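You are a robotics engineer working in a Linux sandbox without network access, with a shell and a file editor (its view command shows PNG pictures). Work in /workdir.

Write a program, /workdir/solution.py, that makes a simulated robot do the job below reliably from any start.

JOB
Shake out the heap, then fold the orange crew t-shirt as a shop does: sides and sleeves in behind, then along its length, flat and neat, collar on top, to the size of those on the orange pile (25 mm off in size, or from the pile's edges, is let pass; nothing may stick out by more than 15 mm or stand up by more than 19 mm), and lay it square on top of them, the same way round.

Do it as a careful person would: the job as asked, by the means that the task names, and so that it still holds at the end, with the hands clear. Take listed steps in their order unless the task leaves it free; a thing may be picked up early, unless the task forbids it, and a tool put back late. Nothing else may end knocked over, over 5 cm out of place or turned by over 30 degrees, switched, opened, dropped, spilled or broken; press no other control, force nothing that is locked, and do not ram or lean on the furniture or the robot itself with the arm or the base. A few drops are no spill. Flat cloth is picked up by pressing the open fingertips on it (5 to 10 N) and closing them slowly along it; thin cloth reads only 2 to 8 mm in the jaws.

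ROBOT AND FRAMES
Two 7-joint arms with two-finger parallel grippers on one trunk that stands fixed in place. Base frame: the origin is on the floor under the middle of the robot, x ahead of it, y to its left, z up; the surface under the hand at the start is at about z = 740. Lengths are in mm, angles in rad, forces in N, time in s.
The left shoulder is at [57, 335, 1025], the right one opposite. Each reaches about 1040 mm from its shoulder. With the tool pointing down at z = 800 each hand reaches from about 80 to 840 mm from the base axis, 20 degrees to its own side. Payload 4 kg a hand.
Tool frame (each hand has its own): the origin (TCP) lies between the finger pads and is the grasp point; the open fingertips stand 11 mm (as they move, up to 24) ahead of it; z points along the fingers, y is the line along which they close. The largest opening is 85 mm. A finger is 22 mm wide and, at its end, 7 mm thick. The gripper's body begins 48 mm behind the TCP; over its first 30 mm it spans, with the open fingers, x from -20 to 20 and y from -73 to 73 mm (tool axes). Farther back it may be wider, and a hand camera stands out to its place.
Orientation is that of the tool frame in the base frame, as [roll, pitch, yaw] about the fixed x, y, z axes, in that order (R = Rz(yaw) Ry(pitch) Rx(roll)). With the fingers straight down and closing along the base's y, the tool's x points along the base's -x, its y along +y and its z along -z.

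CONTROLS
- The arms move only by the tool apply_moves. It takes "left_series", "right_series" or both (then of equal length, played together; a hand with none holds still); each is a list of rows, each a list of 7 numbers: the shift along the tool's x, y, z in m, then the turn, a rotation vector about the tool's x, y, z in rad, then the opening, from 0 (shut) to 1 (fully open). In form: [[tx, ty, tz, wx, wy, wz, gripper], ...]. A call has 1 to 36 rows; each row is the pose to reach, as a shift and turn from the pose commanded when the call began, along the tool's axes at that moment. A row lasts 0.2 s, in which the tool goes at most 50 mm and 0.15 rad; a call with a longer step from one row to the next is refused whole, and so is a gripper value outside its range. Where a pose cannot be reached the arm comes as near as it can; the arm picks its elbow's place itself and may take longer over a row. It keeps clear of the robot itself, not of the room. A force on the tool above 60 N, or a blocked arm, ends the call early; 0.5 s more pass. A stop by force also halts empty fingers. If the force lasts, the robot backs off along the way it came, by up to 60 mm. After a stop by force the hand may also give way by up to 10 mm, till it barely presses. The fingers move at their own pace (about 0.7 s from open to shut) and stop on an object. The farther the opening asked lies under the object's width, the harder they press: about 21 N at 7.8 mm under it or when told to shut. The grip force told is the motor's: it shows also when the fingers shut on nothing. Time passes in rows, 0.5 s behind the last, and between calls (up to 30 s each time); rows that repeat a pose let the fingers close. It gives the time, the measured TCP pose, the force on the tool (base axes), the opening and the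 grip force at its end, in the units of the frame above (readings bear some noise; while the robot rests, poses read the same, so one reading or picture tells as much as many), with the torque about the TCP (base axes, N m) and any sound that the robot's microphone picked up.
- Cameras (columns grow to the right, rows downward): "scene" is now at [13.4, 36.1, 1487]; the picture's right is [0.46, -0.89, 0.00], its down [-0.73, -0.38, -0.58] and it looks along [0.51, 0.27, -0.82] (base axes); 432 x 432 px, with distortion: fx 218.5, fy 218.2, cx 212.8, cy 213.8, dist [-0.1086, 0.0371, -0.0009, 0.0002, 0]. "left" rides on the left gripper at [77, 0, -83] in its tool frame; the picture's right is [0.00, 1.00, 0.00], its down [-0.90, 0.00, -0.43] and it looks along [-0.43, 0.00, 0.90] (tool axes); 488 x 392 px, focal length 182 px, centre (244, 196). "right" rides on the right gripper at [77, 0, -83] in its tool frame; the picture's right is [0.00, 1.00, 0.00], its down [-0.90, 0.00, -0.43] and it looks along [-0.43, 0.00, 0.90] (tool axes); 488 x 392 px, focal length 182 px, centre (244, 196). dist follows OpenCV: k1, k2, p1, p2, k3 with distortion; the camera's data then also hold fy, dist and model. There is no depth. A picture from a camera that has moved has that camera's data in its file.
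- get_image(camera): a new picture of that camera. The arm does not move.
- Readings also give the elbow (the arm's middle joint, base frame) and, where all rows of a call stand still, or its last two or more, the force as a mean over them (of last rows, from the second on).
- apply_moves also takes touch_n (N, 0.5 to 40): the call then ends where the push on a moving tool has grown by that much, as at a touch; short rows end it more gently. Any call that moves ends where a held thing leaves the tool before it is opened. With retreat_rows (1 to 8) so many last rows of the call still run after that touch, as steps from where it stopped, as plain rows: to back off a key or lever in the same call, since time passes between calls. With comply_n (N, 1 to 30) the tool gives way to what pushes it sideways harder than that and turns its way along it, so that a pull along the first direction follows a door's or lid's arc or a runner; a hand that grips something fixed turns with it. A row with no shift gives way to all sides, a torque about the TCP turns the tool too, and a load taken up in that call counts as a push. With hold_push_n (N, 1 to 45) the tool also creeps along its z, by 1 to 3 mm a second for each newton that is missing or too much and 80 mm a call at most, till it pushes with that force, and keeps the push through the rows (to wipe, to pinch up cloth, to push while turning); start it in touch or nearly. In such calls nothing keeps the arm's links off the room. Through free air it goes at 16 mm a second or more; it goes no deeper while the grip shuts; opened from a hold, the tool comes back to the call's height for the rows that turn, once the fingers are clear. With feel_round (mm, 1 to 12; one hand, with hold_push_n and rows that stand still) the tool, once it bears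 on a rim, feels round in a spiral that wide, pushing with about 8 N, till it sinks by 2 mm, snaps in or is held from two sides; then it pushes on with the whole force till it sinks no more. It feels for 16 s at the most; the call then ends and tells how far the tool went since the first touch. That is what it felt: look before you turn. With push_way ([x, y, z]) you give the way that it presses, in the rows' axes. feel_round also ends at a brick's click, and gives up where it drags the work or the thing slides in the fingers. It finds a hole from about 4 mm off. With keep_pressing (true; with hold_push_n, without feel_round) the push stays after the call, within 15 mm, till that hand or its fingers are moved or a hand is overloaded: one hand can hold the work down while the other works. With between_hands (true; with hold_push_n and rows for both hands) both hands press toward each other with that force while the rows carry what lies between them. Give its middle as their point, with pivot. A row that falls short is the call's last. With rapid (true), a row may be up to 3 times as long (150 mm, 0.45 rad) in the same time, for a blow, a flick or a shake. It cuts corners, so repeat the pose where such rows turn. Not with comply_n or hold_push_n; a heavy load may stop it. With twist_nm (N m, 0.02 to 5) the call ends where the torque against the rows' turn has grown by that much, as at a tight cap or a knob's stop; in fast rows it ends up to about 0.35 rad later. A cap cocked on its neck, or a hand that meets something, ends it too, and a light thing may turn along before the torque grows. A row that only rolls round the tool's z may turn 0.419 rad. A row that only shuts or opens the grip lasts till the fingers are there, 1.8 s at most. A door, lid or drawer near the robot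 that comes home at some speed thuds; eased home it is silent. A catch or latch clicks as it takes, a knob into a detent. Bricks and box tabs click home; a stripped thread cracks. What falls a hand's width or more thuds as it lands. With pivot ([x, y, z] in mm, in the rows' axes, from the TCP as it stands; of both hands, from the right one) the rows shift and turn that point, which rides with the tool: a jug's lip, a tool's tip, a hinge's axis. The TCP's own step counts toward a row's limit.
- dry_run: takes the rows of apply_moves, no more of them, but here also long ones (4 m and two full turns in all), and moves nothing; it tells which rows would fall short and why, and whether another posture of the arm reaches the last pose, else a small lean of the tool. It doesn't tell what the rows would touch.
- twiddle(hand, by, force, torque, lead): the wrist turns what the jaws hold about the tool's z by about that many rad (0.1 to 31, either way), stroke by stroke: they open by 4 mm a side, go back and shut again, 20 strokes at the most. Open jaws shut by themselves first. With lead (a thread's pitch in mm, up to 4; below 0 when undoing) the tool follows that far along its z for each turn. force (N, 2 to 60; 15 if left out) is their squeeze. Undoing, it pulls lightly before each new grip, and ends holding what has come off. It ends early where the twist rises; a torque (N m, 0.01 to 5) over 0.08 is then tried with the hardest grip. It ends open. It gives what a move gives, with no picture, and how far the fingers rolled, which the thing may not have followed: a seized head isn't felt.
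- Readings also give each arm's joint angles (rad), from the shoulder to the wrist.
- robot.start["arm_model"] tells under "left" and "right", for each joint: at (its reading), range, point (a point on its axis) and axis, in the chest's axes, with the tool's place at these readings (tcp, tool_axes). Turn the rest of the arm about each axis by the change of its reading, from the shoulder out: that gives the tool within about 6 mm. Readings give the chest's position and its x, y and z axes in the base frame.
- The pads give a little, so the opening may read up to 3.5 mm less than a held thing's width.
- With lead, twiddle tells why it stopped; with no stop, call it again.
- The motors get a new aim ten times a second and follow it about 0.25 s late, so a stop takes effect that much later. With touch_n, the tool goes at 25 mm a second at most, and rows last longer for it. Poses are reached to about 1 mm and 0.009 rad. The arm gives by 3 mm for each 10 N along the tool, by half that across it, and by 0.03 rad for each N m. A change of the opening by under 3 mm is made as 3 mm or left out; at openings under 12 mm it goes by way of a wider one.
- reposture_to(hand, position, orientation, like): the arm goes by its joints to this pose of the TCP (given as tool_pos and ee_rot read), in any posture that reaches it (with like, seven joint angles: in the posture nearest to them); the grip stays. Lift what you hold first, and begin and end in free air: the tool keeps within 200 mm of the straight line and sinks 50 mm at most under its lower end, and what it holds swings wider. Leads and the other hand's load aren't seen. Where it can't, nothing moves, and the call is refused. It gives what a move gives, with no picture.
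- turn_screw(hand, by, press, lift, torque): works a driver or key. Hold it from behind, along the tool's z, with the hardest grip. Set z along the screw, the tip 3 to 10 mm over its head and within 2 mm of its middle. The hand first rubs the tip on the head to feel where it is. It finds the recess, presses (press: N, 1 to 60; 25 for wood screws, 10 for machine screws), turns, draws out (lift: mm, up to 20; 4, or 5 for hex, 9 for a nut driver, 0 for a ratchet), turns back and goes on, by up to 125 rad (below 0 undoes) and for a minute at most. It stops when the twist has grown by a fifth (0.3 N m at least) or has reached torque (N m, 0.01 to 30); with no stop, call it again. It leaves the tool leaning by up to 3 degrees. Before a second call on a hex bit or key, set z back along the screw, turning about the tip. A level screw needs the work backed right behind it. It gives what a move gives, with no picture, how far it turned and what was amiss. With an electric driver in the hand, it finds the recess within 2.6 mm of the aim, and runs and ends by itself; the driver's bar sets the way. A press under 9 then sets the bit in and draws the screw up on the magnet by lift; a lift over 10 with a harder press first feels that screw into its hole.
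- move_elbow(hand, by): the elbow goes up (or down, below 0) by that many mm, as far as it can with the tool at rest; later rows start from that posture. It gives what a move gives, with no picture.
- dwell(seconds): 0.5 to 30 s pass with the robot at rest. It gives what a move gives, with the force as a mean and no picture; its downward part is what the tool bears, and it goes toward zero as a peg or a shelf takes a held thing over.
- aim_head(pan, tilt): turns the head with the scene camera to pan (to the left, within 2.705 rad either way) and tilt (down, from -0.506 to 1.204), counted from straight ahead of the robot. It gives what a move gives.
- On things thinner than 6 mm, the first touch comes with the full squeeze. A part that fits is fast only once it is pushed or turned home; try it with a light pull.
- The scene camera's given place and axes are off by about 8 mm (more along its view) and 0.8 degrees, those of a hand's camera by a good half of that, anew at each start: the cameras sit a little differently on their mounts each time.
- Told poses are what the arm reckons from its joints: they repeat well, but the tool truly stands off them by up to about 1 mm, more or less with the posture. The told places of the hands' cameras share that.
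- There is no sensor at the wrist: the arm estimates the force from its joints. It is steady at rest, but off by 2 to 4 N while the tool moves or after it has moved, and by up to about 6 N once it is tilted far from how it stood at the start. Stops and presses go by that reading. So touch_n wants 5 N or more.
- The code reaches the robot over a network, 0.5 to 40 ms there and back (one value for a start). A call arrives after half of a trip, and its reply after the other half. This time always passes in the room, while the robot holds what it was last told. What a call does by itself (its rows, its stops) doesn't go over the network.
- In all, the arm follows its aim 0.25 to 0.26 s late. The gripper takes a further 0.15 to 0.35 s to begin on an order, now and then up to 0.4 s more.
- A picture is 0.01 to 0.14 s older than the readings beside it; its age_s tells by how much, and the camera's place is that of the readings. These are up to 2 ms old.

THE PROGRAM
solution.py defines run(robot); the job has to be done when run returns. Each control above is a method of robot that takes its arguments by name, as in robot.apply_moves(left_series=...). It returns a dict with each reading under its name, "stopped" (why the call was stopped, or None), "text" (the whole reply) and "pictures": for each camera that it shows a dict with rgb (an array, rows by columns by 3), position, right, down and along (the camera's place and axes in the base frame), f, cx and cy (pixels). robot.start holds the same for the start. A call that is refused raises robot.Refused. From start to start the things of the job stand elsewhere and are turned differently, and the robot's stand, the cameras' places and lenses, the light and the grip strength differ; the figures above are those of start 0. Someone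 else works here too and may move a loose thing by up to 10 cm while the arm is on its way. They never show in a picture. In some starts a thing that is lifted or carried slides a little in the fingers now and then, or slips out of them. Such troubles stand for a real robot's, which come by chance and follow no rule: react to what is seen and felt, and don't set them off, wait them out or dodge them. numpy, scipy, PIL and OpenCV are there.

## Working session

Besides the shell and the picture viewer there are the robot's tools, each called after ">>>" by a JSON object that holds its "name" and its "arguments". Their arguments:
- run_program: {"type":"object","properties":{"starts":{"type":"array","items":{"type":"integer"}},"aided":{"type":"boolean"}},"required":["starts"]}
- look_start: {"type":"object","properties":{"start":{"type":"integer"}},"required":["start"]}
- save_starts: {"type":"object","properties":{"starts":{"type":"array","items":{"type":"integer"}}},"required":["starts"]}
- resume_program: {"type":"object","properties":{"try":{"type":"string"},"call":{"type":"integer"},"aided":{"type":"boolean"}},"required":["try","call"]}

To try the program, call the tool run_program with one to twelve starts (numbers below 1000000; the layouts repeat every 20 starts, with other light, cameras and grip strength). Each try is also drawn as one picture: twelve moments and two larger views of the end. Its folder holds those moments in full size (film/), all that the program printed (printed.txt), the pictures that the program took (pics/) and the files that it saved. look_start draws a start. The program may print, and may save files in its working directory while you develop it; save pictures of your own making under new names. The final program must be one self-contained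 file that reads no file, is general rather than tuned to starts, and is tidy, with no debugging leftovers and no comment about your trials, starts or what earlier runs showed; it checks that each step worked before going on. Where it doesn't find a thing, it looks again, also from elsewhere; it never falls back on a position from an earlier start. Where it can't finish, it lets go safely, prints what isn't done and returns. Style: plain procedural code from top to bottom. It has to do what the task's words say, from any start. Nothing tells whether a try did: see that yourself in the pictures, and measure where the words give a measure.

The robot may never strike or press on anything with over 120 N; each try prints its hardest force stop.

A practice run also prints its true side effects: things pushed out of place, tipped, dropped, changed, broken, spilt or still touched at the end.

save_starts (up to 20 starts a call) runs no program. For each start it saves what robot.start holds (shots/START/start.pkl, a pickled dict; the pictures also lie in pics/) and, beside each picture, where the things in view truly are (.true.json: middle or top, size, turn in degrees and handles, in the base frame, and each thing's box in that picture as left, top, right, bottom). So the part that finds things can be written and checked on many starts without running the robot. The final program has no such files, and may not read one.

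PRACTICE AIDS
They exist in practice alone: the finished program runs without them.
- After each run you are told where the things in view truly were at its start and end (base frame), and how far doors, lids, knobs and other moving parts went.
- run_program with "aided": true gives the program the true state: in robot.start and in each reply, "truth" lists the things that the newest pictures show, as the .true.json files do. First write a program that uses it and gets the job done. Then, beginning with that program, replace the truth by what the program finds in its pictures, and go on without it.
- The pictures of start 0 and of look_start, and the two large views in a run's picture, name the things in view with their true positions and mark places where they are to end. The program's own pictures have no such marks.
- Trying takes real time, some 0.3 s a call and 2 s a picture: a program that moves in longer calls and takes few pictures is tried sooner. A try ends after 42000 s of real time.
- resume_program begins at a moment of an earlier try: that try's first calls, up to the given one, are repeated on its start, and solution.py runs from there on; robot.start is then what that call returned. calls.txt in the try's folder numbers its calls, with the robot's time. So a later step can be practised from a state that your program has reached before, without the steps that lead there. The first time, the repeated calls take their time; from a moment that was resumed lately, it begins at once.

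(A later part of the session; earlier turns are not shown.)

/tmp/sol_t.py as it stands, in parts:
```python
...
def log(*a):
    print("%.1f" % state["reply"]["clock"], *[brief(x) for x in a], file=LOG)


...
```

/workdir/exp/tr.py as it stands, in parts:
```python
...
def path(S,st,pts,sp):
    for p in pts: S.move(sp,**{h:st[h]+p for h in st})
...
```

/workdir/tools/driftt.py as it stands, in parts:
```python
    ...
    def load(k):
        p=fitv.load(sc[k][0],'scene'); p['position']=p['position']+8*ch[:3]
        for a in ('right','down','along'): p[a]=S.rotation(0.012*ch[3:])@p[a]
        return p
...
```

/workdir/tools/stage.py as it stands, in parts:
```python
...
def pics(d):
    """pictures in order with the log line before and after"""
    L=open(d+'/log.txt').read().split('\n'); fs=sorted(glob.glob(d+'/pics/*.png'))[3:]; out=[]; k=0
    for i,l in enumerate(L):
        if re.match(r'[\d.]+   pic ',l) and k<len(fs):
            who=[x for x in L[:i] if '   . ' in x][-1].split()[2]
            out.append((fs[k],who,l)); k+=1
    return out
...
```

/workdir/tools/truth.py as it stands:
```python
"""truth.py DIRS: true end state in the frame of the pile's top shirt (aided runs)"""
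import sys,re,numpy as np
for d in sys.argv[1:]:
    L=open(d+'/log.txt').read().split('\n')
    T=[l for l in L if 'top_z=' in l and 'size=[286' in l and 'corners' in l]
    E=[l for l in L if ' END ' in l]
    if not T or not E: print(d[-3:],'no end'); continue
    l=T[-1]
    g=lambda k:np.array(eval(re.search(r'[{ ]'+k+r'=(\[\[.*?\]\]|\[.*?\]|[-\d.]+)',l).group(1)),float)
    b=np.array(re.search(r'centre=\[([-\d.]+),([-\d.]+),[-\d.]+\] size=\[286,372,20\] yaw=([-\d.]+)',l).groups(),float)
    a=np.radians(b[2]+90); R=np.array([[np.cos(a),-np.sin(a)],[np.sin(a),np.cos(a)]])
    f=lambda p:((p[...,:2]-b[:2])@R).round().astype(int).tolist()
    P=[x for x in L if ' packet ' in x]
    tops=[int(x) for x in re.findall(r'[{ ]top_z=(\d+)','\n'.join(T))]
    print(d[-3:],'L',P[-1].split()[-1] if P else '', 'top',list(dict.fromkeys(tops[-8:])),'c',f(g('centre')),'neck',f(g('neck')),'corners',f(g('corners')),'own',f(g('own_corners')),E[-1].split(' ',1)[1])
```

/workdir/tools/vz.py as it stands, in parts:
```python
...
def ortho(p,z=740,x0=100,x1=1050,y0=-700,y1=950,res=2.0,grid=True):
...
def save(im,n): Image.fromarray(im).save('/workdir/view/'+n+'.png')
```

```bash
cd /workdir; python3 tools/truth.py runs/020_start??? ; for d in runs/020_start???; do echo "== $d"; grep -E " (drawn|hem|short|packet|drift|askew|SETBACK|END|REFUSED|drag) " $d/log.txt | cut -c1-150; done
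```

```text
240 L 331 top [821, 815, 814] c [-25, 0] neck [146, -12] corners [[-190, -114], [130, -144], [135, 150], [-171, 125]] own [[156, 104], [106, -100], [60, -18], [17, -36]] END 8 [16,16,-3.34,18]
241 L 360 top [824, 822] c [-2, 5] neck [188, 8] corners [[-158, 133], [-168, -118], [163, -159], [166, 154]] own [[137, 84], [100, -83], [105, -41], [99, 9]] END 8 [-0.79,20,22,21]
242 L 345 top [822, 818, 813] c [-14, 4] neck [168, 23] corners [[-160, 123], [-184, -124], [153, -124], [152, 150]] own [[151, 83], [94, -84], [79, -11], [72, 26]] END 5.61 [11,0.16,13,17]
243 L 349 top [818, 815, 814] c [-13, 2] neck [169, 13] corners [[-177, 121], [-168, -130], [168, -144], [153, 132]] own [[124, 110], [102, -24], [86, -21], [48, -14]] END 10 [8,14,18,13]
244 L 326 top [819, 815] c [-13, 4] neck [158, 6] corners [[-170, 120], [-170, -119], [140, -147], [130, 156]] own [[156, 103], [121, -43], [82, -22], [29, -20]] END 11 [5.07,11,2.99,20]
245 L 338 top [825, 820, 818] c [-27, 6] neck [168, 3] corners [[-180, -119], [162, -132], [151, 136], [-183, 130]] own [[100, 66], [82, -27], [50, -40], [60, 1]] END 13 [17,3.73,15,9]
246 no end
247 L 377 top [826, 820, 815] c [-7, -4] neck [198, -11] corners [[-176, 123], [-181, -117], [183, -146], [178, 129]] own [[69, 148], [71, -99], [108, 19], [89, -33]] END 6.01 [6.49,19,29,18]
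248 no end
249 L 341 top [823, 818, 814] c [-15, -4] neck [173, -14] corners [[-170, 118], [-193, -113], [158, -150], [155, 132]] own [[137, 65], [85, -92], [75, -41], [76, 10]] END 8.00 [17,17,15,3.75]
250 L 346 top [815, 811] c [-24, 11] neck [151, 17] corners [[-180, -119], [152, -124], [133, 147], [-187, 127]] own [[121, 116], [122, -28], [61, 50], [9, -26]] END 9 [19,-1.40,2.32,19]
251 L 360 top [826, 820, 817] c [-15, 8] neck [186, 5] corners [[-191, 119], [-172, -126], [169, -122], [144, 169]] own [[95, 87], [108, -71], [68, 20], [101, 30]] END 7.35 [17,3.69,30,26]
== runs/020_start240
67.2 drawn 2.40 [0.85,1.06,1.97,-0.79,0.97,0.80,0.24,-0.78,0.79,0.06,-0.28,-0.08,-0.17,-0.14,-0.11,0.66,-0.23,-1.68,-0.58] [0.54,0.72,0.01,0.41,0.08,0
74.0 short {left=-0.69 right=10} -2.09 [-3.07,-1.47,1.77,2.03,3.22,3.27,3.78,5.00,10,nan,nan,nan,nan,nan,10]
75.6 short {left=-0.58 right=1.83} -1.43 [-1.59,-1.48,0.01,1.38,2.18,1.29,0.69,-0.30,nan,nan,nan,nan,nan,nan,2.02]
93.2 short {left=-5.53 right=-3.80} 6.75 [-7.50,-6.99,-5.63,-4.63,-4.43,-5.34,-7.52,-11,-11,-9,-7.95,-4.38,-0.43,2.07,1.21]
99.2 hem -1.95 [-95,117] 336 118 -0.93
112.5 short -4.74 [-12,593] 64 [nan,nan,nan,nan,1.75,-0.78,-3.40,-5.63,-8,-9]
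119.9 packet [-122,124] [-126,132] {left=346 right=353} 331
129.7 drag 65
136.6 drift [10,-1.00] [14,-8] 258 196
136.6 askew 19 {half=71 stagger=-0.76} 0.00
144.3 drift [8,17] [13,10] 258 196
144.3 askew 1.41 {half=71 stagger=-0.76} -0.07
178.9 END 8 [16,16,-3.34,18]
== runs/020_start241
60.8 drawn 1.90 [0.47,3.55,3.86,-1.59,-2.69,-2.07,-1.88,-1.67,-1.80,-1.64,-1.86,-0.11,-0.84,1.14,0.31,-0.75,-0.31,-0.19,0.60,1.18] [0.49,0.69,0.65,-0.
67.5 short {left=2.23 right=5.47} -3.29 [-1.68,3.22,3.95,3.33,4.49,5.74,6.43,4.84,nan,nan,nan,nan,nan,nan,4.93]
83.5 short {left=-13 right=-2.55} 4.51 [-15,-13,-15,-11,-8,-8,-9,-9,-10,-10,-7.28,-4.32,-0.74,2.24,4.46]
87.2 short {left=0.88 right=0.33} 9 [-9,-2.11,0.58,3.41,2.72,0.04,-2.85,-6.82,-7.48,-6.05,-3.72,-0.76,2.19,5.00,8]
92.8 hem 7.23 [-78,149] 329 124 25
103.1 short 18 [-10,534] 100 [nan,nan,nan,nan,nan,14,15,18,19,20]
105.7 short 3.73 [-10,567] 100 [nan,nan,nan,nan,nan,1.36,1.90,3.73,5.77,4.93]
112.8 packet [-122,147] [-142,136] {left=323 right=316} 360
122.5 drag 65
135.2 drift [1.00,20] [19,8] 278 403
135.2 askew -2.55 {half=65 stagger=1.04} 0.00
173.2 END 8 [-0.79,20,22,21]
== runs/020_start242
64.7 drawn 3.20 [0.77,4.65,0.38,1.01,0.56,1.64,1.97,1.14,0.09,1.34,0.32,1.52,1.84,1.13,0.36,1.60,1.73,1.56,1.24] [0.39,0.28,0.03,0.11,0.28,0.37,0.06,0
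71.4 short {left=0.64 right=15} -3.90 [-3.16,0.30,3.25,5.56,5.69,6.89,9,10,14,nan,nan,nan,nan,nan,16]
72.9 short {left=1.42 right=2.70} -1.16 [-1.57,0.20,2.46,4.33,4.38,3.43,1.95,0.62,1.97,nan,nan,nan,nan,nan,2.90]
89.2 short {left=-7.46 right=-9} 8 [-12,-8,-8,-6.61,-8,-10,-12,-15,-16,-14,-12,-9,-6.07,-1.73,-3.49]
96.0 hem 9 [-87,130] 322 118 12
105.8 short 1.07 [-9,512] 104 [nan,nan,nan,nan,nan,nan,-3.31,-0.53,1.33,2.47]
113.1 packet [-117,126] [-130,132] {left=336 right=326} 345
123.0 drag 65
134.1 drift [1.00,4.00] [24,-9] 262 477
134.1 askew 9 {half=71 stagger=5.62} 0.00
175.7 END 5.61 [11,0.16,13,17]
== runs/020_start243
65.8 drawn 3.60 [-3.56,-1.59,-0.18,-1.68,-1.03,-0.72,-0.20,-0.76,-0.98,-0.47,0.39,0.44,-0.75,0.96,0.87,-0.11,-0.11,-0.57,1.15] [-0.23,0.14,0.26,0.03,-
71.8 short {left=-1.06 right=-0.38} 1.37 [-2.55,-2.05,-1.01,0.26,0.62,-1.07,-2.89,-4.32,-1.82,nan,nan,nan,nan,nan,2.57]
88.5 short {left=4.84 right=-3.05} 19 [11,7.83,0.88,-9,-5.21,-6.29,-9,-11,-10,-8,-6.42,-2.46,1.36,4.04,3.45]
91.5 short {left=18 right=9} -5.38 [15,17,17,19,22,20,17,12,9,6.89,6.84,6.66,6.50,4.71,-0.65]
93.2 short {left=0.11 right=-1.29} -5.36 [0.35,-3.36,-2.45,4.94,8,5.46,1.99,-2.09,-4.31,-2.05,-1.09,-1.13,-2.57,-4.76,-7.72]
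100.4 hem 3.96 [-104,113] 318 104 9
110.6 short -7.09 [4.81,504] 110 [nan,nan,nan,nan,nan,-6.76,-7.21,-8,-7.65,-6.65]
117.9 packet [-130,138] [-137,135] {left=319 right=324} 349
127.1 drag 65
136.4 drift [-0.50,18] [14,7.22] 272 353
136.4 askew -7.27 {half=66 stagger=-2.05} 0.00
192.1 END 10 [8,14,18,13]
== runs/020_start244
67.1 drawn 2.00 [0.33,-0.07,1.38,-1.24,0.00,-0.29,-1.91,-0.33,-1.69,-0.65,-0.83,-0.96,-0.59,-0.07,0.03,-1.43,-0.36,-2.08,-0.67,-1.50] [6.17,3.41,2.42,
73.8 short {left=-5.46 right=6.93} -4.27 [-9,-6.05,-2.68,-1.59,0.35,1.53,2.57,2.13,4.66,nan,nan,nan,nan,nan,9]
90.6 short {left=6.57 right=2.32} 10 [5.29,6.23,5.11,5.77,3.60,1.50,-0.69,-3.69,-4.29,-2.29,-0.84,1.61,4.95,10,5.94]
97.9 hem -10 [-85,121] 331 107 14
109.7 short -10 [-3.51,584] 69 [nan,nan,nan,nan,-8,-7.37,-8,-10,-10,-10]
113.1 short -2.45 [-3.51,567] 69 [nan,nan,nan,nan,2.03,1.92,-0.44,-3.89,-6.53,-7.96]
120.5 packet [-116,124] [-129,135] {left=346 right=350} 326
131.4 drag 65
139.0 drift [5.50,15] [15,6.03] 264 274
139.0 askew 4.46 {half=66 stagger=-0.38} 0.00
192.4 END 11 [5.07,11,2.99,20]
== runs/020_start245
57.5 drawn 2.60 [3.19,1.44,0.68,-0.19,1.24,1.05,-0.02,0.64,1.54,1.00,0.42,0.42,0.07,0.27,-0.62,1.12,1.08,1.71] [1.08,0.47,0.21,0.05,0.06,-0.03,0.44,-0
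63.5 short {left=-2.57 right=-6.19} 1.97 [nan,-2.35,-1.65,-2.73,-4.96,-6.56,nan,nan,nan,nan,nan,nan,-9,-3.47,-7.38]
79.0 short {left=-4.85 right=5.93} 10 [nan,-4.97,-7.17,-3.73,-4.15,-4.11,-4.81,-7.45,-3.94,-1.32,1.97,6.41,11,14,15]
84.9 hem 33 [-134,93] 338 121 -28
94.7 short -14 [-7.64,522] 102 [nan,nan,nan,nan,nan,-9,-12,-14,-15,-15]
98.1 short -0.85 [-7.64,497] 102 [nan,nan,nan,nan,nan,0.99,0.77,-0.57,-1.34,-2.33]
105.0 packet [-122,132] [-138,138] {left=327 right=337} 338
115.5 drag 65
122.7 drift [1.00,9] [5.35,1.71] 276 198
122.7 askew 2.60 {half=61 stagger=-4.29} 0.00
171.9 END 13 [17,3.73,15,9]
== runs/020_start246
69.6 drawn 2.90 [-1.41,0.00,0.00,0.00,0.00,0.00,0.00,-0.36,0.37,0.12,0.06,-0.53,-0.64,1.12,-0.69,0.94,1.60,1.76] [nan,nan,nan,nan,nan,nan,nan,nan,nan,
75.6 short {left=-4.00 right=7.30} -1.25 [-6.07,-3.51,-2.13,-0.27,-1.10,-1.19,nan,nan,nan,nan,nan,nan,10,13,-2.63]
92.9 short {left=1.15 right=8} 9 [-3.55,-2.20,1.85,4.02,4.37,2.75,1.52,-0.81,-2.16,-0.45,1.68,6.10,11,15,18]
95.4 short {left=2.56 right=4.63} -0.64 [-2.57,-0.97,3.91,7.07,8,7.59,6.04,2.01,0.79,1.24,2.08,3.71,6.07,4.94,6.53]
103.3 hem 0.00 [-89,115] 322 94 20
114.6 short 42 [7.53,562] 64 [nan,nan,2.12,11,21,36,57,70,82,nan]
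117.5 short -12 [7.53,638] 64 [-49,-40,-33,-33,-23,2.20,31,57,50,13]
121.1 short -0.72 [7.53,618] 64 [nan,-35,-30,-25,-15,14,37,58,47,9]
128.2 packet [-84,-10] [-140,140] {left=322 right=326} 355
128.2 SETBACK the fold is crooked
133.4 packet [-82,-10] [-139,139] {left=322 right=326} 355
133.4 SETBACK the fold is crooked
== runs/020_start247
69.9 drawn 2.40 [-0.05,0.00,0.00,0.00,0.00,0.00,1.75,0.44,0.28,-0.36,-0.26,-0.35,-1.00,-0.18,-0.51,-0.97,-0.50,0.49] [nan,nan,nan,nan,nan,nan,nan,nan,
76.0 short {left=2.67 right=9} -11 [0.28,2.29,5.68,6.79,7.58,nan,nan,nan,nan,nan,nan,10,11,6.50,-2.01]
78.6 short {left=-3.14 right=4.36} 3.13 [-4.00,-2.66,-2.50,-2.93,-2.76,-4.45,nan,nan,nan,nan,nan,nan,6.80,8,4.05]
96.3 short {left=4.06 right=-1.48} 16 [-23,-3.66,2.45,2.18,0.16,-2.68,-6.37,-11,-11,-8,-5.84,-1.70,2.99,7.42,7.31]
99.3 short {left=-3.37 right=9} -20 [-26,-5.68,1.94,3.81,7.85,13,15,13,11,8,8,6.71,3.00,-2.02,-0.78]
101.1 short {left=1.57 right=-2.78} 5.46 [-23,-4.00,2.68,3.02,0.95,-1.63,-3.47,-6.58,-6.55,-5.12,-3.42,-0.60,-0.53,-2.39,0.49]
106.5 hem 9 [-128,103] 307 112 -9
126.9 short 2.27 [3.45,510] 69 [nan,nan,nan,nan,1.31,-3.33,-0.78,2.07,4.50,6.07]
133.7 packet [-128,145] [-144,143] {left=297 right=303} 377
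143.8 drag 65
154.3 drift [2.00,24] [17,13] 287 364
154.3 askew -1.80 {half=62 stagger=-3.76} 0.00
192.8 END 6.01 [6.49,19,29,18]
== runs/020_start248
65.7 drawn 2.00 [-0.13,1.43,2.16,-0.45,1.03,1.36,0.72,1.92,1.20,0.65,0.64,0.09,0.92,0.26,1.19,0.45,0.64,-0.74,0.33,1.15] [1.67,1.11,0.80,0.69,0.54,0.2
68.0 SETBACK a move was stopped: stopped in row 9 (left hand): the held thing left the tool; the commanded pose is now the measured one
== runs/020_start249
66.2 drawn 5.50 [-0.48,-1.03,-0.60,-1.50,-0.13,-0.13,-0.85,-1.57,0.41,-0.56,-0.29,-0.90,0.52,-0.25,0.61,1.32,0.58] [0.35,0.43,0.09,0.78,0.92,0.66,0.71
72.2 short {left=-5.22 right=3.79} 4.81 [-7.11,-4.25,-3.97,-4.00,-4.99,-6.05,nan,nan,nan,nan,nan,nan,9,9,3.44]
87.6 short {left=3.36 right=0.91} 9 [nan,2.43,1.05,1.48,0.78,0.23,-2.85,-4.94,-4.35,-4.04,-1.47,0.74,3.24,5.99,5.29]
93.6 hem 13 [-98,131] 329 116 15
103.0 short 3.76 [-1.40,530] 96 [nan,nan,nan,nan,-0.79,1.33,1.82,4.14,6.70,9]
110.5 packet [-112,130] [-138,132] {left=333 right=324} 341
121.9 drag 65
131.2 drift [0.00,24] [15,13] 270 365
131.2 askew -13 {half=66 stagger=2.71} 0.00
167.3 END 8.00 [17,17,15,3.75]
== runs/020_start250
65.2 drawn 3.60 [1.95,3.94,-0.45,-1.35,-1.27,-0.42,-0.42,0.85,0.80,1.43,0.84,0.34,-0.14,0.44,-0.82,0.74,-1.23] [nan,nan,nan,nan,-0.44,-0.41,-0.35,-0.1
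71.3 short {left=2.15 right=2.61} 5.51 [1.68,2.88,3.43,1.74,-1.02,-3.49,nan,nan,nan,nan,nan,nan,4.53,7.64,0.83]
87.5 short {left=10 right=6.66} 11 [5.95,9,9,10,9,6.54,4.56,0.44,-0.03,1.47,3.16,5.96,9,15,14]
89.3 short {left=2.62 right=4.92} 1.35 [1.32,1.89,5.16,4.98,1.93,3.15,3.63,1.66,2.34,4.10,4.79,6.56,6.84,8,5.26]
94.7 hem 0.29 [-107,119] 332 113 6.68
105.1 short -6.01 [0.72,555] 92 [nan,nan,nan,-5.52,-4.42,-4.57,-6.43,-6.39,-6.50,-6.97]
112.8 packet [-122,134] [-134,133] {left=332 right=335} 346
123.8 drag 65
131.8 drift [11,0.00] [11,-4.71] 267 77
131.8 askew 14 {half=68 stagger=-1.30} 0.00
181.5 END 9 [19,-1.40,2.32,19]
== runs/020_start251
60.1 drawn 2.60 [0.08,1.19,0.94,0.35,-1.71,-0.91,-0.75,-0.77,1.16,0.51,-0.36,0.63,-0.64,0.34,0.40,-0.34,0.26] [0.41,nan,nan,nan,nan,nan,nan,nan,0.44,0
67.5 short {left=6.41 right=11} -1.52 [4.01,7.70,8,8,6.75,6.18,nan,nan,nan,nan,nan,nan,15,13,0.99]
69.3 short {left=-0.07 right=2.50} 0.36 [0.50,0.32,0.54,0.39,-0.16,-1.81,nan,nan,nan,nan,nan,nan,5.28,5.78,-4.81]
85.1 short {left=-10 right=-0.19} 4.64 [-16,-10,-11,-7.67,-6.39,-6.95,-7.43,-9,-9,-5.81,-3.23,0.62,3.91,3.07,6.90]
91.7 hem -0.63 [-112,110] 322 123 -12
101.9 short -3.82 [-12,565] 61 [nan,nan,nan,0.84,-0.32,-1.25,-2.90,-5.32,-7.16,-10]
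110.2 packet [-129,144] [-141,140] {left=312 right=322} 360
120.6 drag 65
131.3 drift [14,10] [27,-0.65] 281 322
131.3 askew 14 {half=64 stagger=-5.34} 0.00
170.1 END 7.35 [17,3.69,30,26]
```

```bash
cd /workdir && N=6 python3 tools/overlay.py ov20 runs/020_start???
```

```text
Traceback (most recent call last):
  File "/workdir/tools/overlay.py", line 11, in <module>
    p=[l for l in L[i:] if ' pinch ' in l][0]
      ~~~~~~~~~~~~~~~~~~~~~~~~~~~~~~~~~~~~^^^
IndexError: list index out of range
```

```bash
cd /workdir && cat tools/overlay.py; N=5 python3 tools/overlay.py ov20 runs/020_start24[0-5] runs/020_start24[79] runs/020_start25?
```

```text
"""overlay.py NAME DIRS : packet on the table (mirrored, about the grips) beside the end state on the pile"""
import sys,glob,re,os; sys.path[:0]=['/workdir/tools']
import numpy as np, cv2, vz
from stage import pics
cols=[]
for d in sys.argv[2:]:
    L=open(d+'/log.txt').read().split('\n')
    i=[k for k,l in enumerate(L) if ' packet ' in l]
    if not i: continue
    i=i[-1]
    p=[l for l in L[i:] if ' pinch ' in l][0]
    l,r=[np.array(eval(x),float) for x in re.search(r'left=\[(.*?)\] right=\[(.*?)\]',p).groups()]
    a=float(re.search(r'angle=(\S+)',[x for x in L if ' FIT ' in x][-1]).group(1))-np.pi/2
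    P=pics(d)
    f0=[f for f,w,_ in P if 'picture_from_above<lift' in w][-1]
    f1=[f for f,w,_ in P if re.search("overhang|bumps_on",w) and f.endswith("right.png")]
    if not f1: continue
    f1=f1[-1]
    ox,oy,b=map(float,re.findall(r'pile \{origin=\[([-\d.]+),([-\d.]+)\] angle=([-\d.]+)','\n'.join(L))[-1])
    U,V=np.meshgrid(np.arange(230,-230,-1.4),np.arange(200,-200,-1.4),indexing='ij')
    def view(f,o,a,z,flip):
        u=(-U-160) if flip else U
        X=o[0]+np.cos(a)*u-np.sin(a)*V; Y=o[1]+np.sin(a)*u+np.cos(a)*V
        pic=vz.load(f); uv=np.nan_to_num(vz.project(pic,np.stack([X,Y,np.full_like(X,z)],-1)),nan=-9).astype(np.float32)
        im=cv2.remap(pic['rgb'],uv[...,0],uv[...,1],cv2.INTER_CUBIC)
        cv2.rectangle(im,(int((200-137)/1.4),int((230-176)/1.4)),(int((200+137)/1.4),int((230+176)/1.4)),(0,255,255),1)
        im[::5,im.shape[1]//2]=(0,0,255)
        return im
    A=view(f0,(l+r)/2,a,756,True); B=view(f1,(ox,oy),b,803,False)
    cv2.putText(A,d[-3:],(5,14),0,.5,(255,255,255))
    cols.append(np.vstack([A,B]))
n=int(os.environ.get('N',6))
while len(cols)%n and len(cols)>n: cols.append(cols[0]*0)
vz.save(np.vstack([np.hstack(cols[i:i+n]) for i in range(0,len(cols),n)]),sys.argv[1])
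```

View /workdir/view/ov20.png

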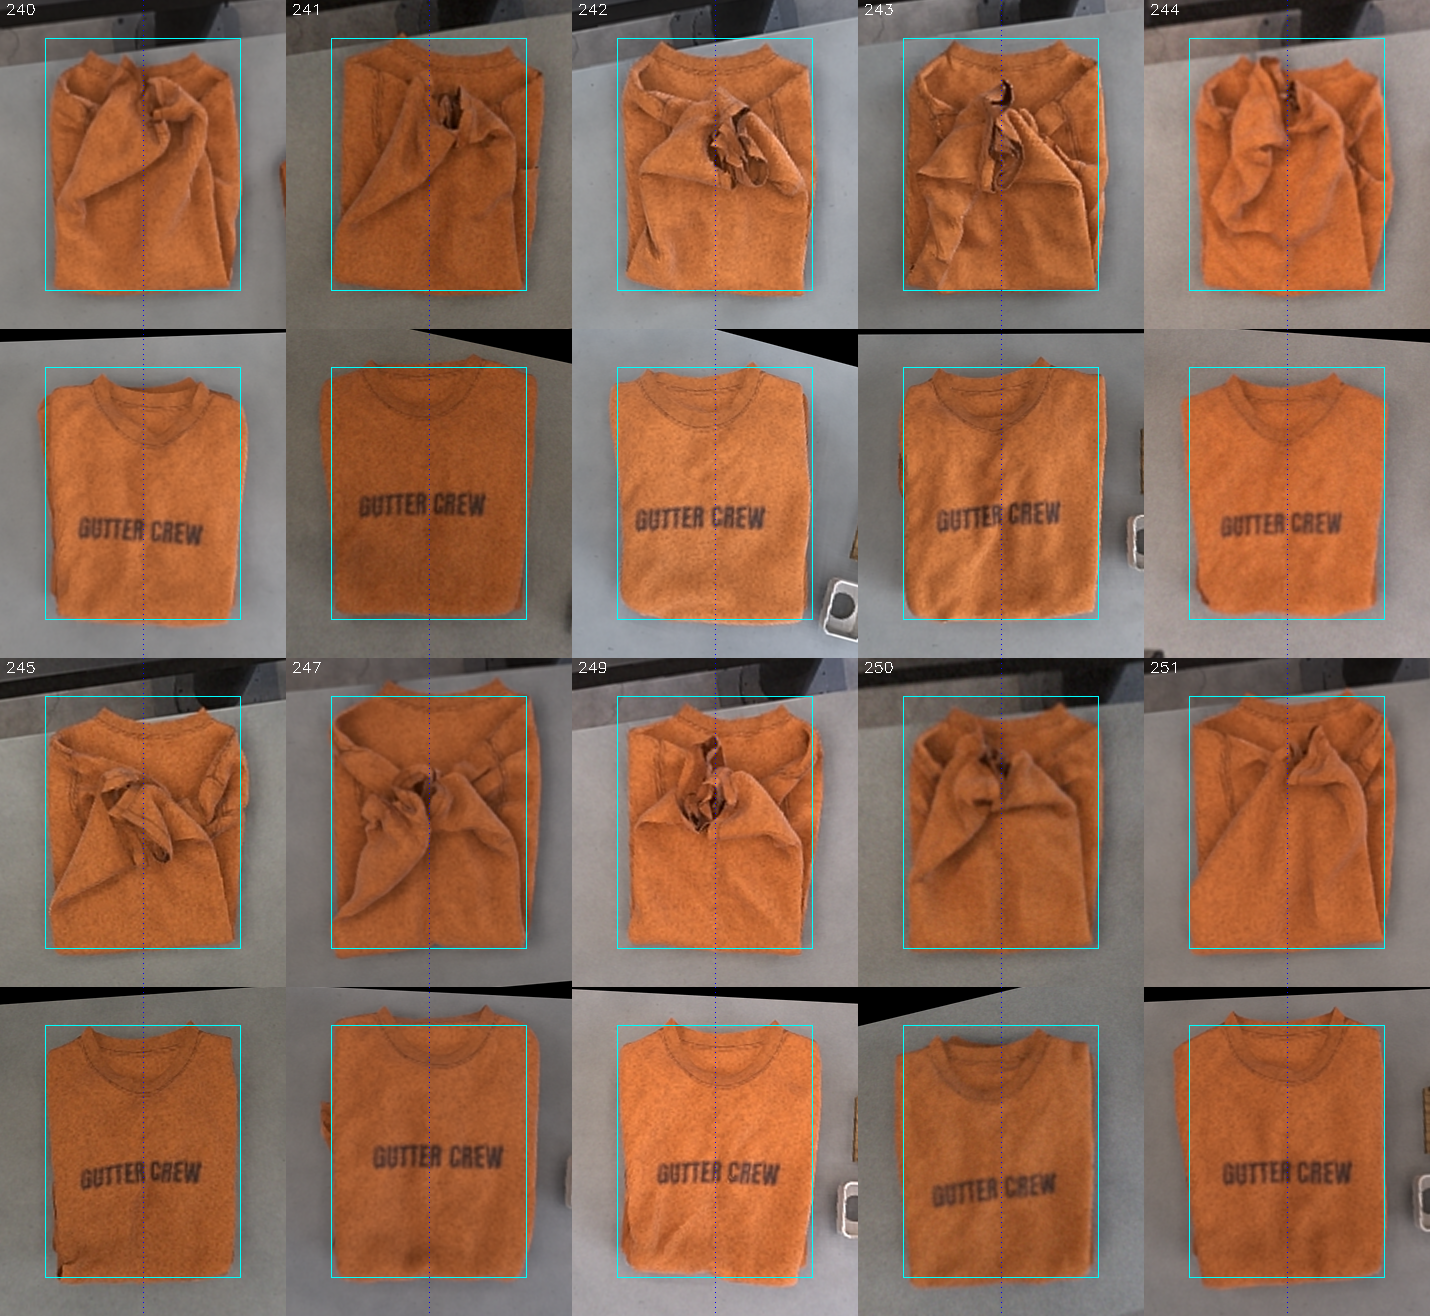

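```bash
cd /workdir && cat tools/seq.py | head -30; python3 - <<'EOF'
import sys; sys.path[:0]=['tools']
from stage import pics
for d in ('runs/020_start246','runs/020_start248','runs/019_start239'):
    print(d,[(k,f.split('/')[-1][:-4],w[:22]) for k,(f,w,l) in enumerate(pics(d))])
EOF
sed -n '/ hem /,/ packet /p' runs/020_start246/log.txt | grep -v " pic " | cut -c1-170; grep -v " pic " runs/020_start248/log.txt | sed -n '/ flap /,$p' | cut -c1-250
```

```text
"""seq.py NAME COLS x0 x1 y0 y1 res DIR:idx,idx... : ortho crops of chosen pictures"""
import sys; sys.path[:0]=['/workdir/tools']
import numpy as np, cv2, vz
from stage import pics
n,c=sys.argv[1],int(sys.argv[2]); x0,x1,y0,y1,res=map(float,sys.argv[3:8]); ims=[]
for a in sys.argv[8:]:
    d,ix=a.split(':'); P=pics(d)
    for i in ix.split(','):
        f=P[int(i)][0]; im=vz.ortho(vz.load(f),746,x0,x1,y0,y1,res,True).copy()
        cv2.putText(im,f.split('start')[-1].replace('/pics',''),(30,26),0,.5,(255,255,255)); ims.append(im)
while len(ims)%c: ims.append(ims[0]*0)
vz.save(np.vstack([np.hstack(ims[i:i+c]) for i in range(0,len(ims),c)]),n)
runs/020_start246 [(0, '005_right', 'picture_from_above<fin'), (1, '007_right', 'picture_from_above<fin'), (2, '010_left', 'look<shake_out'), (3, '011_right', 'look<shake_out'), (4, '020_scene', 'shake<take_lowest_poin'), (5, '022_left', 'take_lowest_point<lay_'), (6, '033_scene', 'raise_between<lay_from'), (7, '035_scene', 'lay_down<lay_from_far_'), (8, '041_left', 'look<shake_out'), (9, '042_scene', 'look<shake_out'), (10, '043_scene', 'look<shake_out'), (11, '048_scene', 'press_and_shut<pinch_f'), (12, '053_scene', 'pinch_flap<open_flap'), (13, '055_scene', 'swing_over<open_flap'), (14, '056_scene', 'swing_over<open_flap'), (15, '058_scene', 'swing_over<fold_over'), (16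, '063_left', 'look<fold_left_side'), (17, '064_right', 'look<fold_left_side'), (18, '069_scene', 'press_and_shut<pinch'), (19, '071_scene', 'swing_over<fold_over'), (20, '073_scene', 'swing_over<fold_over'), (21, '078_left', 'look<fold_length'), (22, '079_right', 'look<fold_length'), (23, '085_scene', 'swing_over<fold_length'), (24, '087_scene', 'swing_over<fold_length'), (25, '089_scene', 'swing_over<fold_length'), (26, '093_right', 'picture_from_above<fin'), (27, '096_right', 'picture_from_above<lif'), (28, '098_right', 'picture_from_above<fin'), (29, '100_right', 'picture_from_above<lif')]
runs/020_start248 [(0, '005_right', 'picture_from_above<fin'), (1, '007_right', 'picture_from_above<fin'), (2, '009_left', 'look<shake_out'), (3, '010_right', 'look<shake_out'), (4, '020_scene', 'shake<take_lowest_poin'), (5, '022_left', 'take_lowest_point<lay_'), (6, '033_scene', 'raise_between<lay_from'), (7, '035_scene', 'lay_down<lay_from_far_'), (8, '041_left', 'look<shake_out'), (9, '042_scene', 'look<shake_out'), (10, '043_scene', 'look<shake_out'), (11, '049_scene', 'pinch_flap<open_flap'), (12, '054_scene', 'shake<take_lowest_poin'), (13, '056_left', 'take_lowest_point<lay_'), (14, '067_scene', 'raise_between<lay_from'), (15, '069_scene', 'lay_down<lay_from_far_'), (16, '075_left', 'look<shake_out')]
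runs/019_start239 [(0, '005_right', 'picture_from_above<fin'), (1, '007_right', 'picture_from_above<fin'), (2, '009_left', 'look<shake_out'), (3, '010_right', 'look<shake_out'), (4, '019_scene', 'shake<take_lowest_poin'), (5, '021_left', 'take_lowest_point<lay_'), (6, '032_scene', 'raise_between<lay_from'), (7, '034_scene', 'lay_down<lay_from_far_'), (8, '040_left', 'look<shake_out'), (9, '041_scene', 'look<shake_out'), (10, '042_scene', 'look<shake_out'), (11, '048_scene', 'pinch_flap<open_flap'), (12, '050_scene', 'swing_over<open_flap'), (13, '051_scene', 'swing_over<open_flap'), (14, '053_scene', 'swing_over<fold_over'), (15, '058_left', 'look<fold_left_side'), (16, '059_right', 'look<fold_left_side'), (17, '064_scene', 'press_and_shut<pinch'), (18, '066_scene', 'swing_over<fold_over'), (19, '068_scene', 'swing_over<fold_over'), (20, '073_left', 'look<fold_length'), (21, '074_right', 'look<fold_length'), (22, '087_scene', 'swing_over<fold_length'), (23, '089_scene', 'swing_over<fold_length'), (24, '091_scene', 'swing_over<fold_length'), (25, '094_scene', 'swing_over<fold_length'), (26, '100_right', 'picture_from_above<fin'), (27, '102_right', 'picture_from_above<lif'), (28, '114_scene', 'lift_onto_pile<persist'), (29, '118_scene', 'lay_on_pile<lift_onto_'), (30, '122_right', 'picture_from_above<bum'), (31, '124_right', 'picture_from_above<bum'), (32, '130_right', 'picture_from_above<bum'), (33, '133_right', 'picture_from_above<bum'), (34, '140_right', 'picture_from_above<bum'), (35, '142_right', 'picture_from_above<bum'), (36, '144_right', 'picture_from_above<ove'), (37, '146_right', 'finale<run')]
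103.3 hem 0.00 [-89,115] 322 94 20
103.3 pinch {left=[905,285]} 74 0
107.3   . press_and_shut<pinch 9 | l [901,289,762] F[-2, -2, 1] w74.4 lag5 q[0.1, 1.3, 0.2, 0.5, -0.2, 0.9, -0.1] | r [422,-340,1200] F[0, 1, 0] w85.1 lag2 q[-0.1, 0.1, -
109.1   . press_and_shut<pinch 2 | l [898,288,767] F[-4, -2, 3] w43.1 lag6 q[0.1, 1.3, 0.2, 0.6, -0.2, 0.9, -0.1]  t5017
111.6   . press_and_shut<pinch 4 | l [897,288,789] F[-2, -1, 1] w3.5 lag5 q[0.1, 1.3, 0.2, 0.5, -0.2, 0.9, -0.1]  t5142
114.6   . swing_over<fold_length 12 | l [372,233,798] F[1, 0, -2] w3.5 lag4 q[-0.2, 0.7, -0.1, 2.1, -0.6, 0.8, 0.5]  t5311
114.6 follow [-3.48,2.47,-0.26] 69 85 96
114.6 short 42 [7.53,562] 64 [nan,nan,2.12,11,21,36,57,70,82,nan]
117.5   . swing_over<fold_length 12 | l [292,228,797] F[3, 2, 0] w3.5 lag4 q[-0.2, 0.6, -0.1, 2.3, -0.7, 0.6, 0.7]  t5506
117.5 follow [-13,0.72,0.09] 58 73 96
117.5 short -12 [7.53,638] 64 [-49,-40,-33,-33,-23,2.20,31,57,50,13]
121.1   . swing_over<fold_length 15 | l [303,227,797] F[1, 1, -1] w3.5 lag4 q[-0.2, 0.6, -0.1, 2.3, -0.7, 0.6, 0.7]  t5737
121.1 follow [-13,0.76,0.13] 59 75 96
121.1 short -0.72 [7.53,618] 64 [nan,-35,-30,-25,-15,14,37,58,47,9]
121.9   . fold_length<persist 1 | l [304,227,790] F[0, 0, -1] w3.5 lag4 q[-0.2, 0.6, -0.1, 2.3, -0.7, 0.6, 0.7]  t5785
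123.6   . let_go<fold_length 4 | l [266,223,890] F[-3, 1, -2] w30.4 lag4 q[-0.2, 0.3, -0.1, 2.3, -0.6, 0.9, 0.4]  t5883
126.3   . picture_from_above<find_pile 6 | l [480,661,1149] F[-2, -3, 0] w85.1 lag1 q[-0.5, 0.4, 0.3, 1.1, -0.1, 1.4, 0.1] | r [420,-188,1137] F[-1, 0, 0] w85.1 lag2 q[0.
126.3 pile {origin=[512,-187] angle=-0.27 size=[351,271] top=779}
128.2   . picture_from_above<lift_onto_pile 4 | l [480,661,1150] F[-1, -3, 0] w85.1 lag1 q[-0.5, 0.4, 0.3, 1.1, -0.1, 1.4, 0.1] | r [330,149,1136] F[-1, 0, -1] w85.1 lag1
128.2 strip [[-90,-136,-144,-141,-145,-150,-139],[-11,105,129,134,136,135,136]] 264 679
128.2 packet [-84,-10] [-140,140] {left=322 right=326} 355
58.1 flap 210 485
58.1 pinch [440,394] 0 0
61.8   . press_and_shut<pinch_flap 9 | l [441,396,771] F[-2, -1, 2] w25.0 lag3 q[-0.3, 0.7, -0.2, 2.0, 0.3, 0.5, -1.6]  t3200
63.5   . press_and_shut<pinch_flap 2 | l [441,395,771] F[-1, -2, 1] w2.0 lag2 q[-0.3, 0.7, -0.2, 2.1, 0.3, 0.5, -1.6]  t3284
64.8   . press_and_shut<pinch_flap 4 | l [440,396,795] F[0, -1, 0] w2.0 lag2 q[-0.3, 0.6, -0.2, 2.0, 0.3, 0.5, -1.6]  t3352
65.7   . pinch_flap<open_flap 2 | l [469,376,816] F[-1, 0, 0] w2.0 lag1 q[-0.3, 0.6, -0.3, 1.9, 0.3, 0.6, -1.6]  t3402
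65.7 drawn 2.00 [-0.13,1.43,2.16,-0.45,1.03,1.36,0.72,1.92,1.20,0.65,0.64,0.09,0.92,0.26,1.19,0.45,0.64,-0.74,0.33,1.15] [1.67,1.11,0.80,0.69,0.54,0.25,0.14,-0.59,-0.56,-0.21,-0.64,-0.69,-0.74,-0.75,-0.34,-0.23,-0.00,-0.25,-0.22,-0.40]
68.0   . swing_over<open_flap 14 | l [814,146,953] F[0, -1, 0] w0.8 lag184 q[0.0, 1.0, -0.6, 0.9, 0.6, 0.9, -0.6] stopped in row 9 (left hand): the held thing left the tool; the commanded pose is now the measured one t3516
68.0 SETBACK a move was stopped: stopped in row 9 (left hand): the held thing left the tool; the commanded pose is now the measured one
71.1   . take_lowest_point<lay_from_far_ends 11 | l [520,640,1080] F[1, 0, -1] w0.8 lag0 q[-0.9, 0.5, -0.6, 1.1, 0.3, 1.4, -0.2] | r [453,256,1544] F[-1, -1, -3] w4.7 lag3 q[0.9, 0.2, -0.1, 0.9, 0.1, 0.4, -0.0]  t3683
73.9   . shake<take_lowest_point 6 | r [452,254,1545] F[1, -3, -2] w4.7 lag2 q[0.9, 0.2, -0.1, 0.9, 0.1, 0.4, -0.0]  t3814
73.9 hang right 673
77.7   . take_lowest_point<lay_from_far_ends 12 | l [477,213,1033] F[0, -2, -2] w85.0 lag1 q[-0.7, 0.1, -1.0, 1.9, 0.2, 0.7, -0.2] | r [834,82,1237] F[-1, -2, -3] w4.7 lag2 q[0.5, 0.7, -0.0, 1.1, -0.1, -0.1, 0.1]  t4021
77.7 trail 275 674
79.7   . take_lowest_point<lay_from_far_ends 6 | l [476,213,1033] F[-1, -1, -1] w85.0 lag1 q[0.2, 0.3, -0.1, 1.5, 0.0, 1.3, -1.5]  t4152
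79.7 pinch {left=[611,222]} 50 0
81.8   . press_and_shut<pinch 8 | l [611,223,762] F[0, -2, 5] w50.7 lag1 q[0.4, 0.9, 0.4, 1.4, -0.4, 0.9, -2.4]  t4293
83.2   . press_and_shut<pinch 2 | l [612,222,766] F[0, -2, 4] w5.5 lag2 q[0.4, 0.9, 0.4, 1.4, -0.4, 0.9, -2.4]  t4384
85.3   . press_and_shut<pinch 4 | l [611,222,788] F[-1, -2, -1] w4.7 lag1 q[0.4, 0.9, 0.4, 1.4, -0.4, 0.9, -2.4]  t4506
89.3   . raise_between<lay_from_far_ends 10 | l [521,635,1440] F[4, 2, -1] w4.3 lag1 q[-0.2, -0.1, 0.3, 1.2, 0.0, 0.8, -1.0] | r [523,20,1438] F[-2, 0, 0] w4.7 lag1 q[0.9, -0.0, 0.3, 1.2, 0.0, 0.7, -0.7]  t4801
91.8   . raise_between<lay_from_far_ends 6 | l [522,686,1438] F[3, -2, -1] w4.3 lag1 q[-0.3, -0.0, 0.4, 1.3, -0.0, 0.7, -0.9] | r [523,-32,1439] F[-1, 2, 0] w4.7 lag1 q[0.9, -0.1, 0.3, 1.2, 0.0, 0.8, -0.6]  t4969
91.8 span 614 720 719
94.6   . raise_between<lay_from_far_ends 11 | l [522,686,1440] F[3, 0, 0] w4.3 lag1 q[-0.3, -0.0, 0.4, 1.2, -0.0, 0.7, -0.9] | r [521,-31,1439] F[-3, 0, -3] w4.7 lag1 q[0.8, -0.1, 0.2, 1.2, 0.0, 0.8, -0.6]  t5149
94.6 depth 374
97.0   . lay_down<lay_from_far_ends 9 | l [364,814,1172] F[3, -1, -2] w4.3 lag2 q[-0.6, 0.3, 0.6, 1.2, -0.3, 1.3, -0.2] | r [227,113,1172] F[1, 3, -1] w4.3 lag1 q[1.2, 0.3, 0.0, 1.1, 0.0, 1.6, -1.4]  t5303
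97.0 lay
100.0   . lay_down<lay_from_far_ends 12 | l [800,527,790] F[-2, 0, 1] w4.3 lag3 q[-0.1, 1.2, 0.4, 0.6, -0.3, 1.1, -0.6] | r [355,-29,826] F[-1, 2, 0] w4.3 lag2 q[0.9, 0.6, 0.1, 1.9, -0.1, 0.7, -1.4]  t5535
100.7   . spread_out<lay_down 1 | l [800,527,772] F[-1, 0, 1] w4.3 lag3 q[-0.1, 1.3, 0.4, 0.6, -0.3, 1.1, -0.6]  t5594
103.0   . spread_out<lay_down 4 | l [799,528,868] F[0, 0, 0] w51.9 lag3 q[-0.1, 1.2, 0.4, 0.4, -0.3, 1.3, -0.6]  t5772
106.0   . look<shake_out 7 | l [307,380,1295] F[1, 0, -1] w85.0 lag2 q[0.2, -0.4, 0.2, 1.4, 0.1, 1.7, 0.1]  t5968
106.0 FIT {score=872 origin=[941,230] angle=1.63 ink=0.00 face=None area=153 neck=0.65 sh=[0.83,0.51] sl=[0.06,0.84] side=[0.00,0.30] hem=[0.00,0.00]}
106.0 crease [-1.19,431] 137 16 [-223,601]
108.3   . let_go<free_hands 4 | r [355,-29,926] F[0, -1, -1] w40.6 lag2 q[0.9, 0.4, 0.1, 1.8, -0.0, 1.0, -1.4]  t6077
110.7   . clear_hands<run 5 | l [478,661,1151] F[1, -1, 0] w85.0 lag2 q[-0.2, 0.4, 0.8, 1.1, -0.4, 1.5, 0.3] | r [419,-341,1201] F[0, 1, -1] w85.0 lag2 q[0.2, 0.1, 0.2, 1.2, -0.0, 1.8, 0.0]  t6085
```

```bash
cd /workdir && cat > tools/hems.py <<'EOF'
"""hems.py NAME DIRS: the hem before the length fold, with the pinch's place"""
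import sys,re; sys.path[:0]=['/workdir/tools']
import numpy as np, cv2, vz
from stage import pics
ims=[]
for d in sys.argv[2:]:
    L=open(d+'/log.txt').read()
    if ' hem ' not in L: continue
    T=L[L.index(' hem '):]
    sp=np.array(eval(re.search(r'pinch \{left=(\[.*?\])',T)[1]),float)
    ws=re.findall(r'press_and_shut<pinch 4 \| l \S+ F\[.*?\] w(\S+) lag\d+ q\[[^\]]*\] +t',T[:T.index(' short ')])
    sh=re.search(r' short (\S+)',T)[1]
    f=[f for f,w,_ in pics(d) if w.startswith('look<fold_length') and 'left' in f][0]
    r=0.9; x0,x1,y0,y1=sp[0]-200,sp[0]+50,sp[1]-150,sp[1]+150
    im=vz.ortho(vz.load(f),748,x0,x1,y0,y1,r,False).copy()
    im=np.clip((im.astype(float)-im[100:250,80:250].mean((0,1)))*2+[200,120,70],0,255).astype(np.uint8)
    u,v=int((y1-sp[1])/r),int((x1-sp[0])/r)
    for s in (-1,1): cv2.rectangle(im,(int(u+s*37/r),int(v-11/r)),(int(u+s*40/r),int(v+11/r)),(0,255,255),1)
    cv2.putText(im,d[-3:]+' w '+' '.join(ws)+' s '+sh,(3,14),0,.5,(0,0,255)); ims.append(im[:277,:333])
n=4; ims+=[0*ims[0]]*(-len(ims)%n)
vz.save(np.vstack([np.hstack(ims[i:i+n]) for i in range(0,len(ims),n)]),sys.argv[1])
EOF
python3 tools/hems.py hems runs/020_start??? runs/019_start239 runs/019_start229 runs/019_start23[0-3] runs/019_start23[4-6]
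```

```text
(no output)
```

View /workdir/view/hems.png

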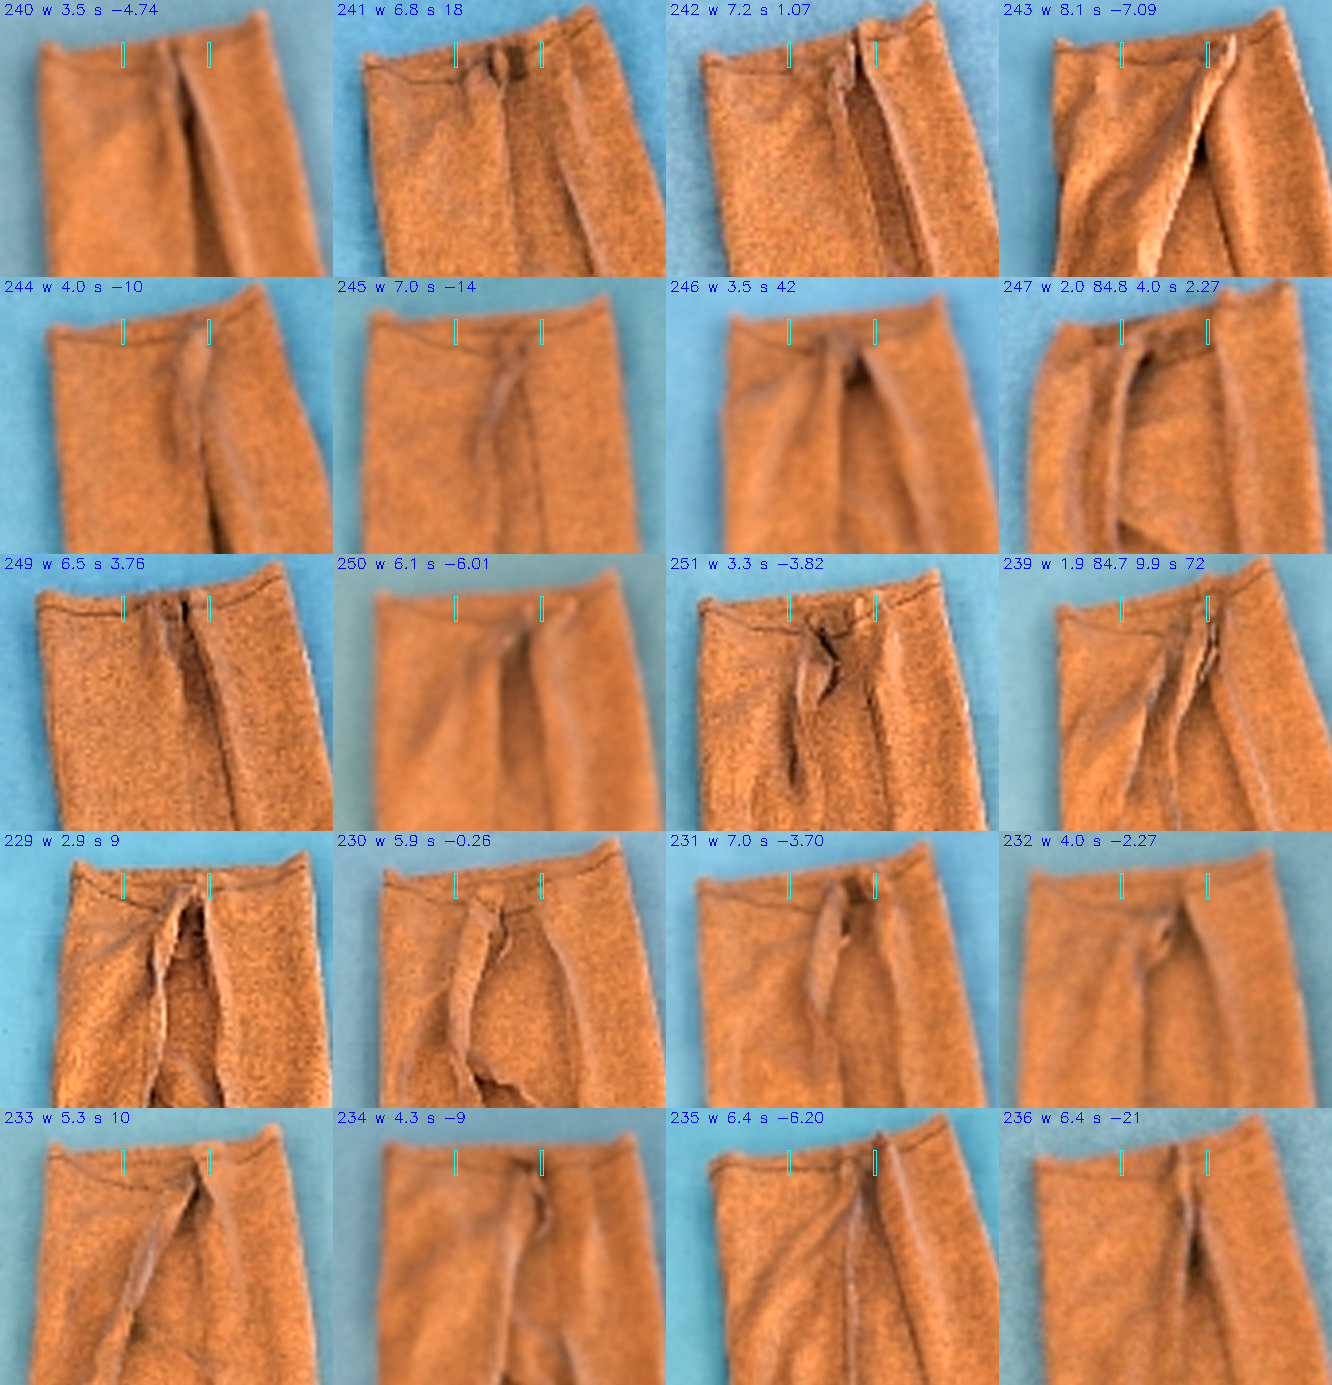

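```bash
cd /workdir && python3 tools/seq.py s246 4 200 1000 -100 650 2.2 runs/020_start246:21,23,24,27 runs/019_start239:20,22,23,27 runs/020_start248:8,11,15,16
```

```text
(no output)
```

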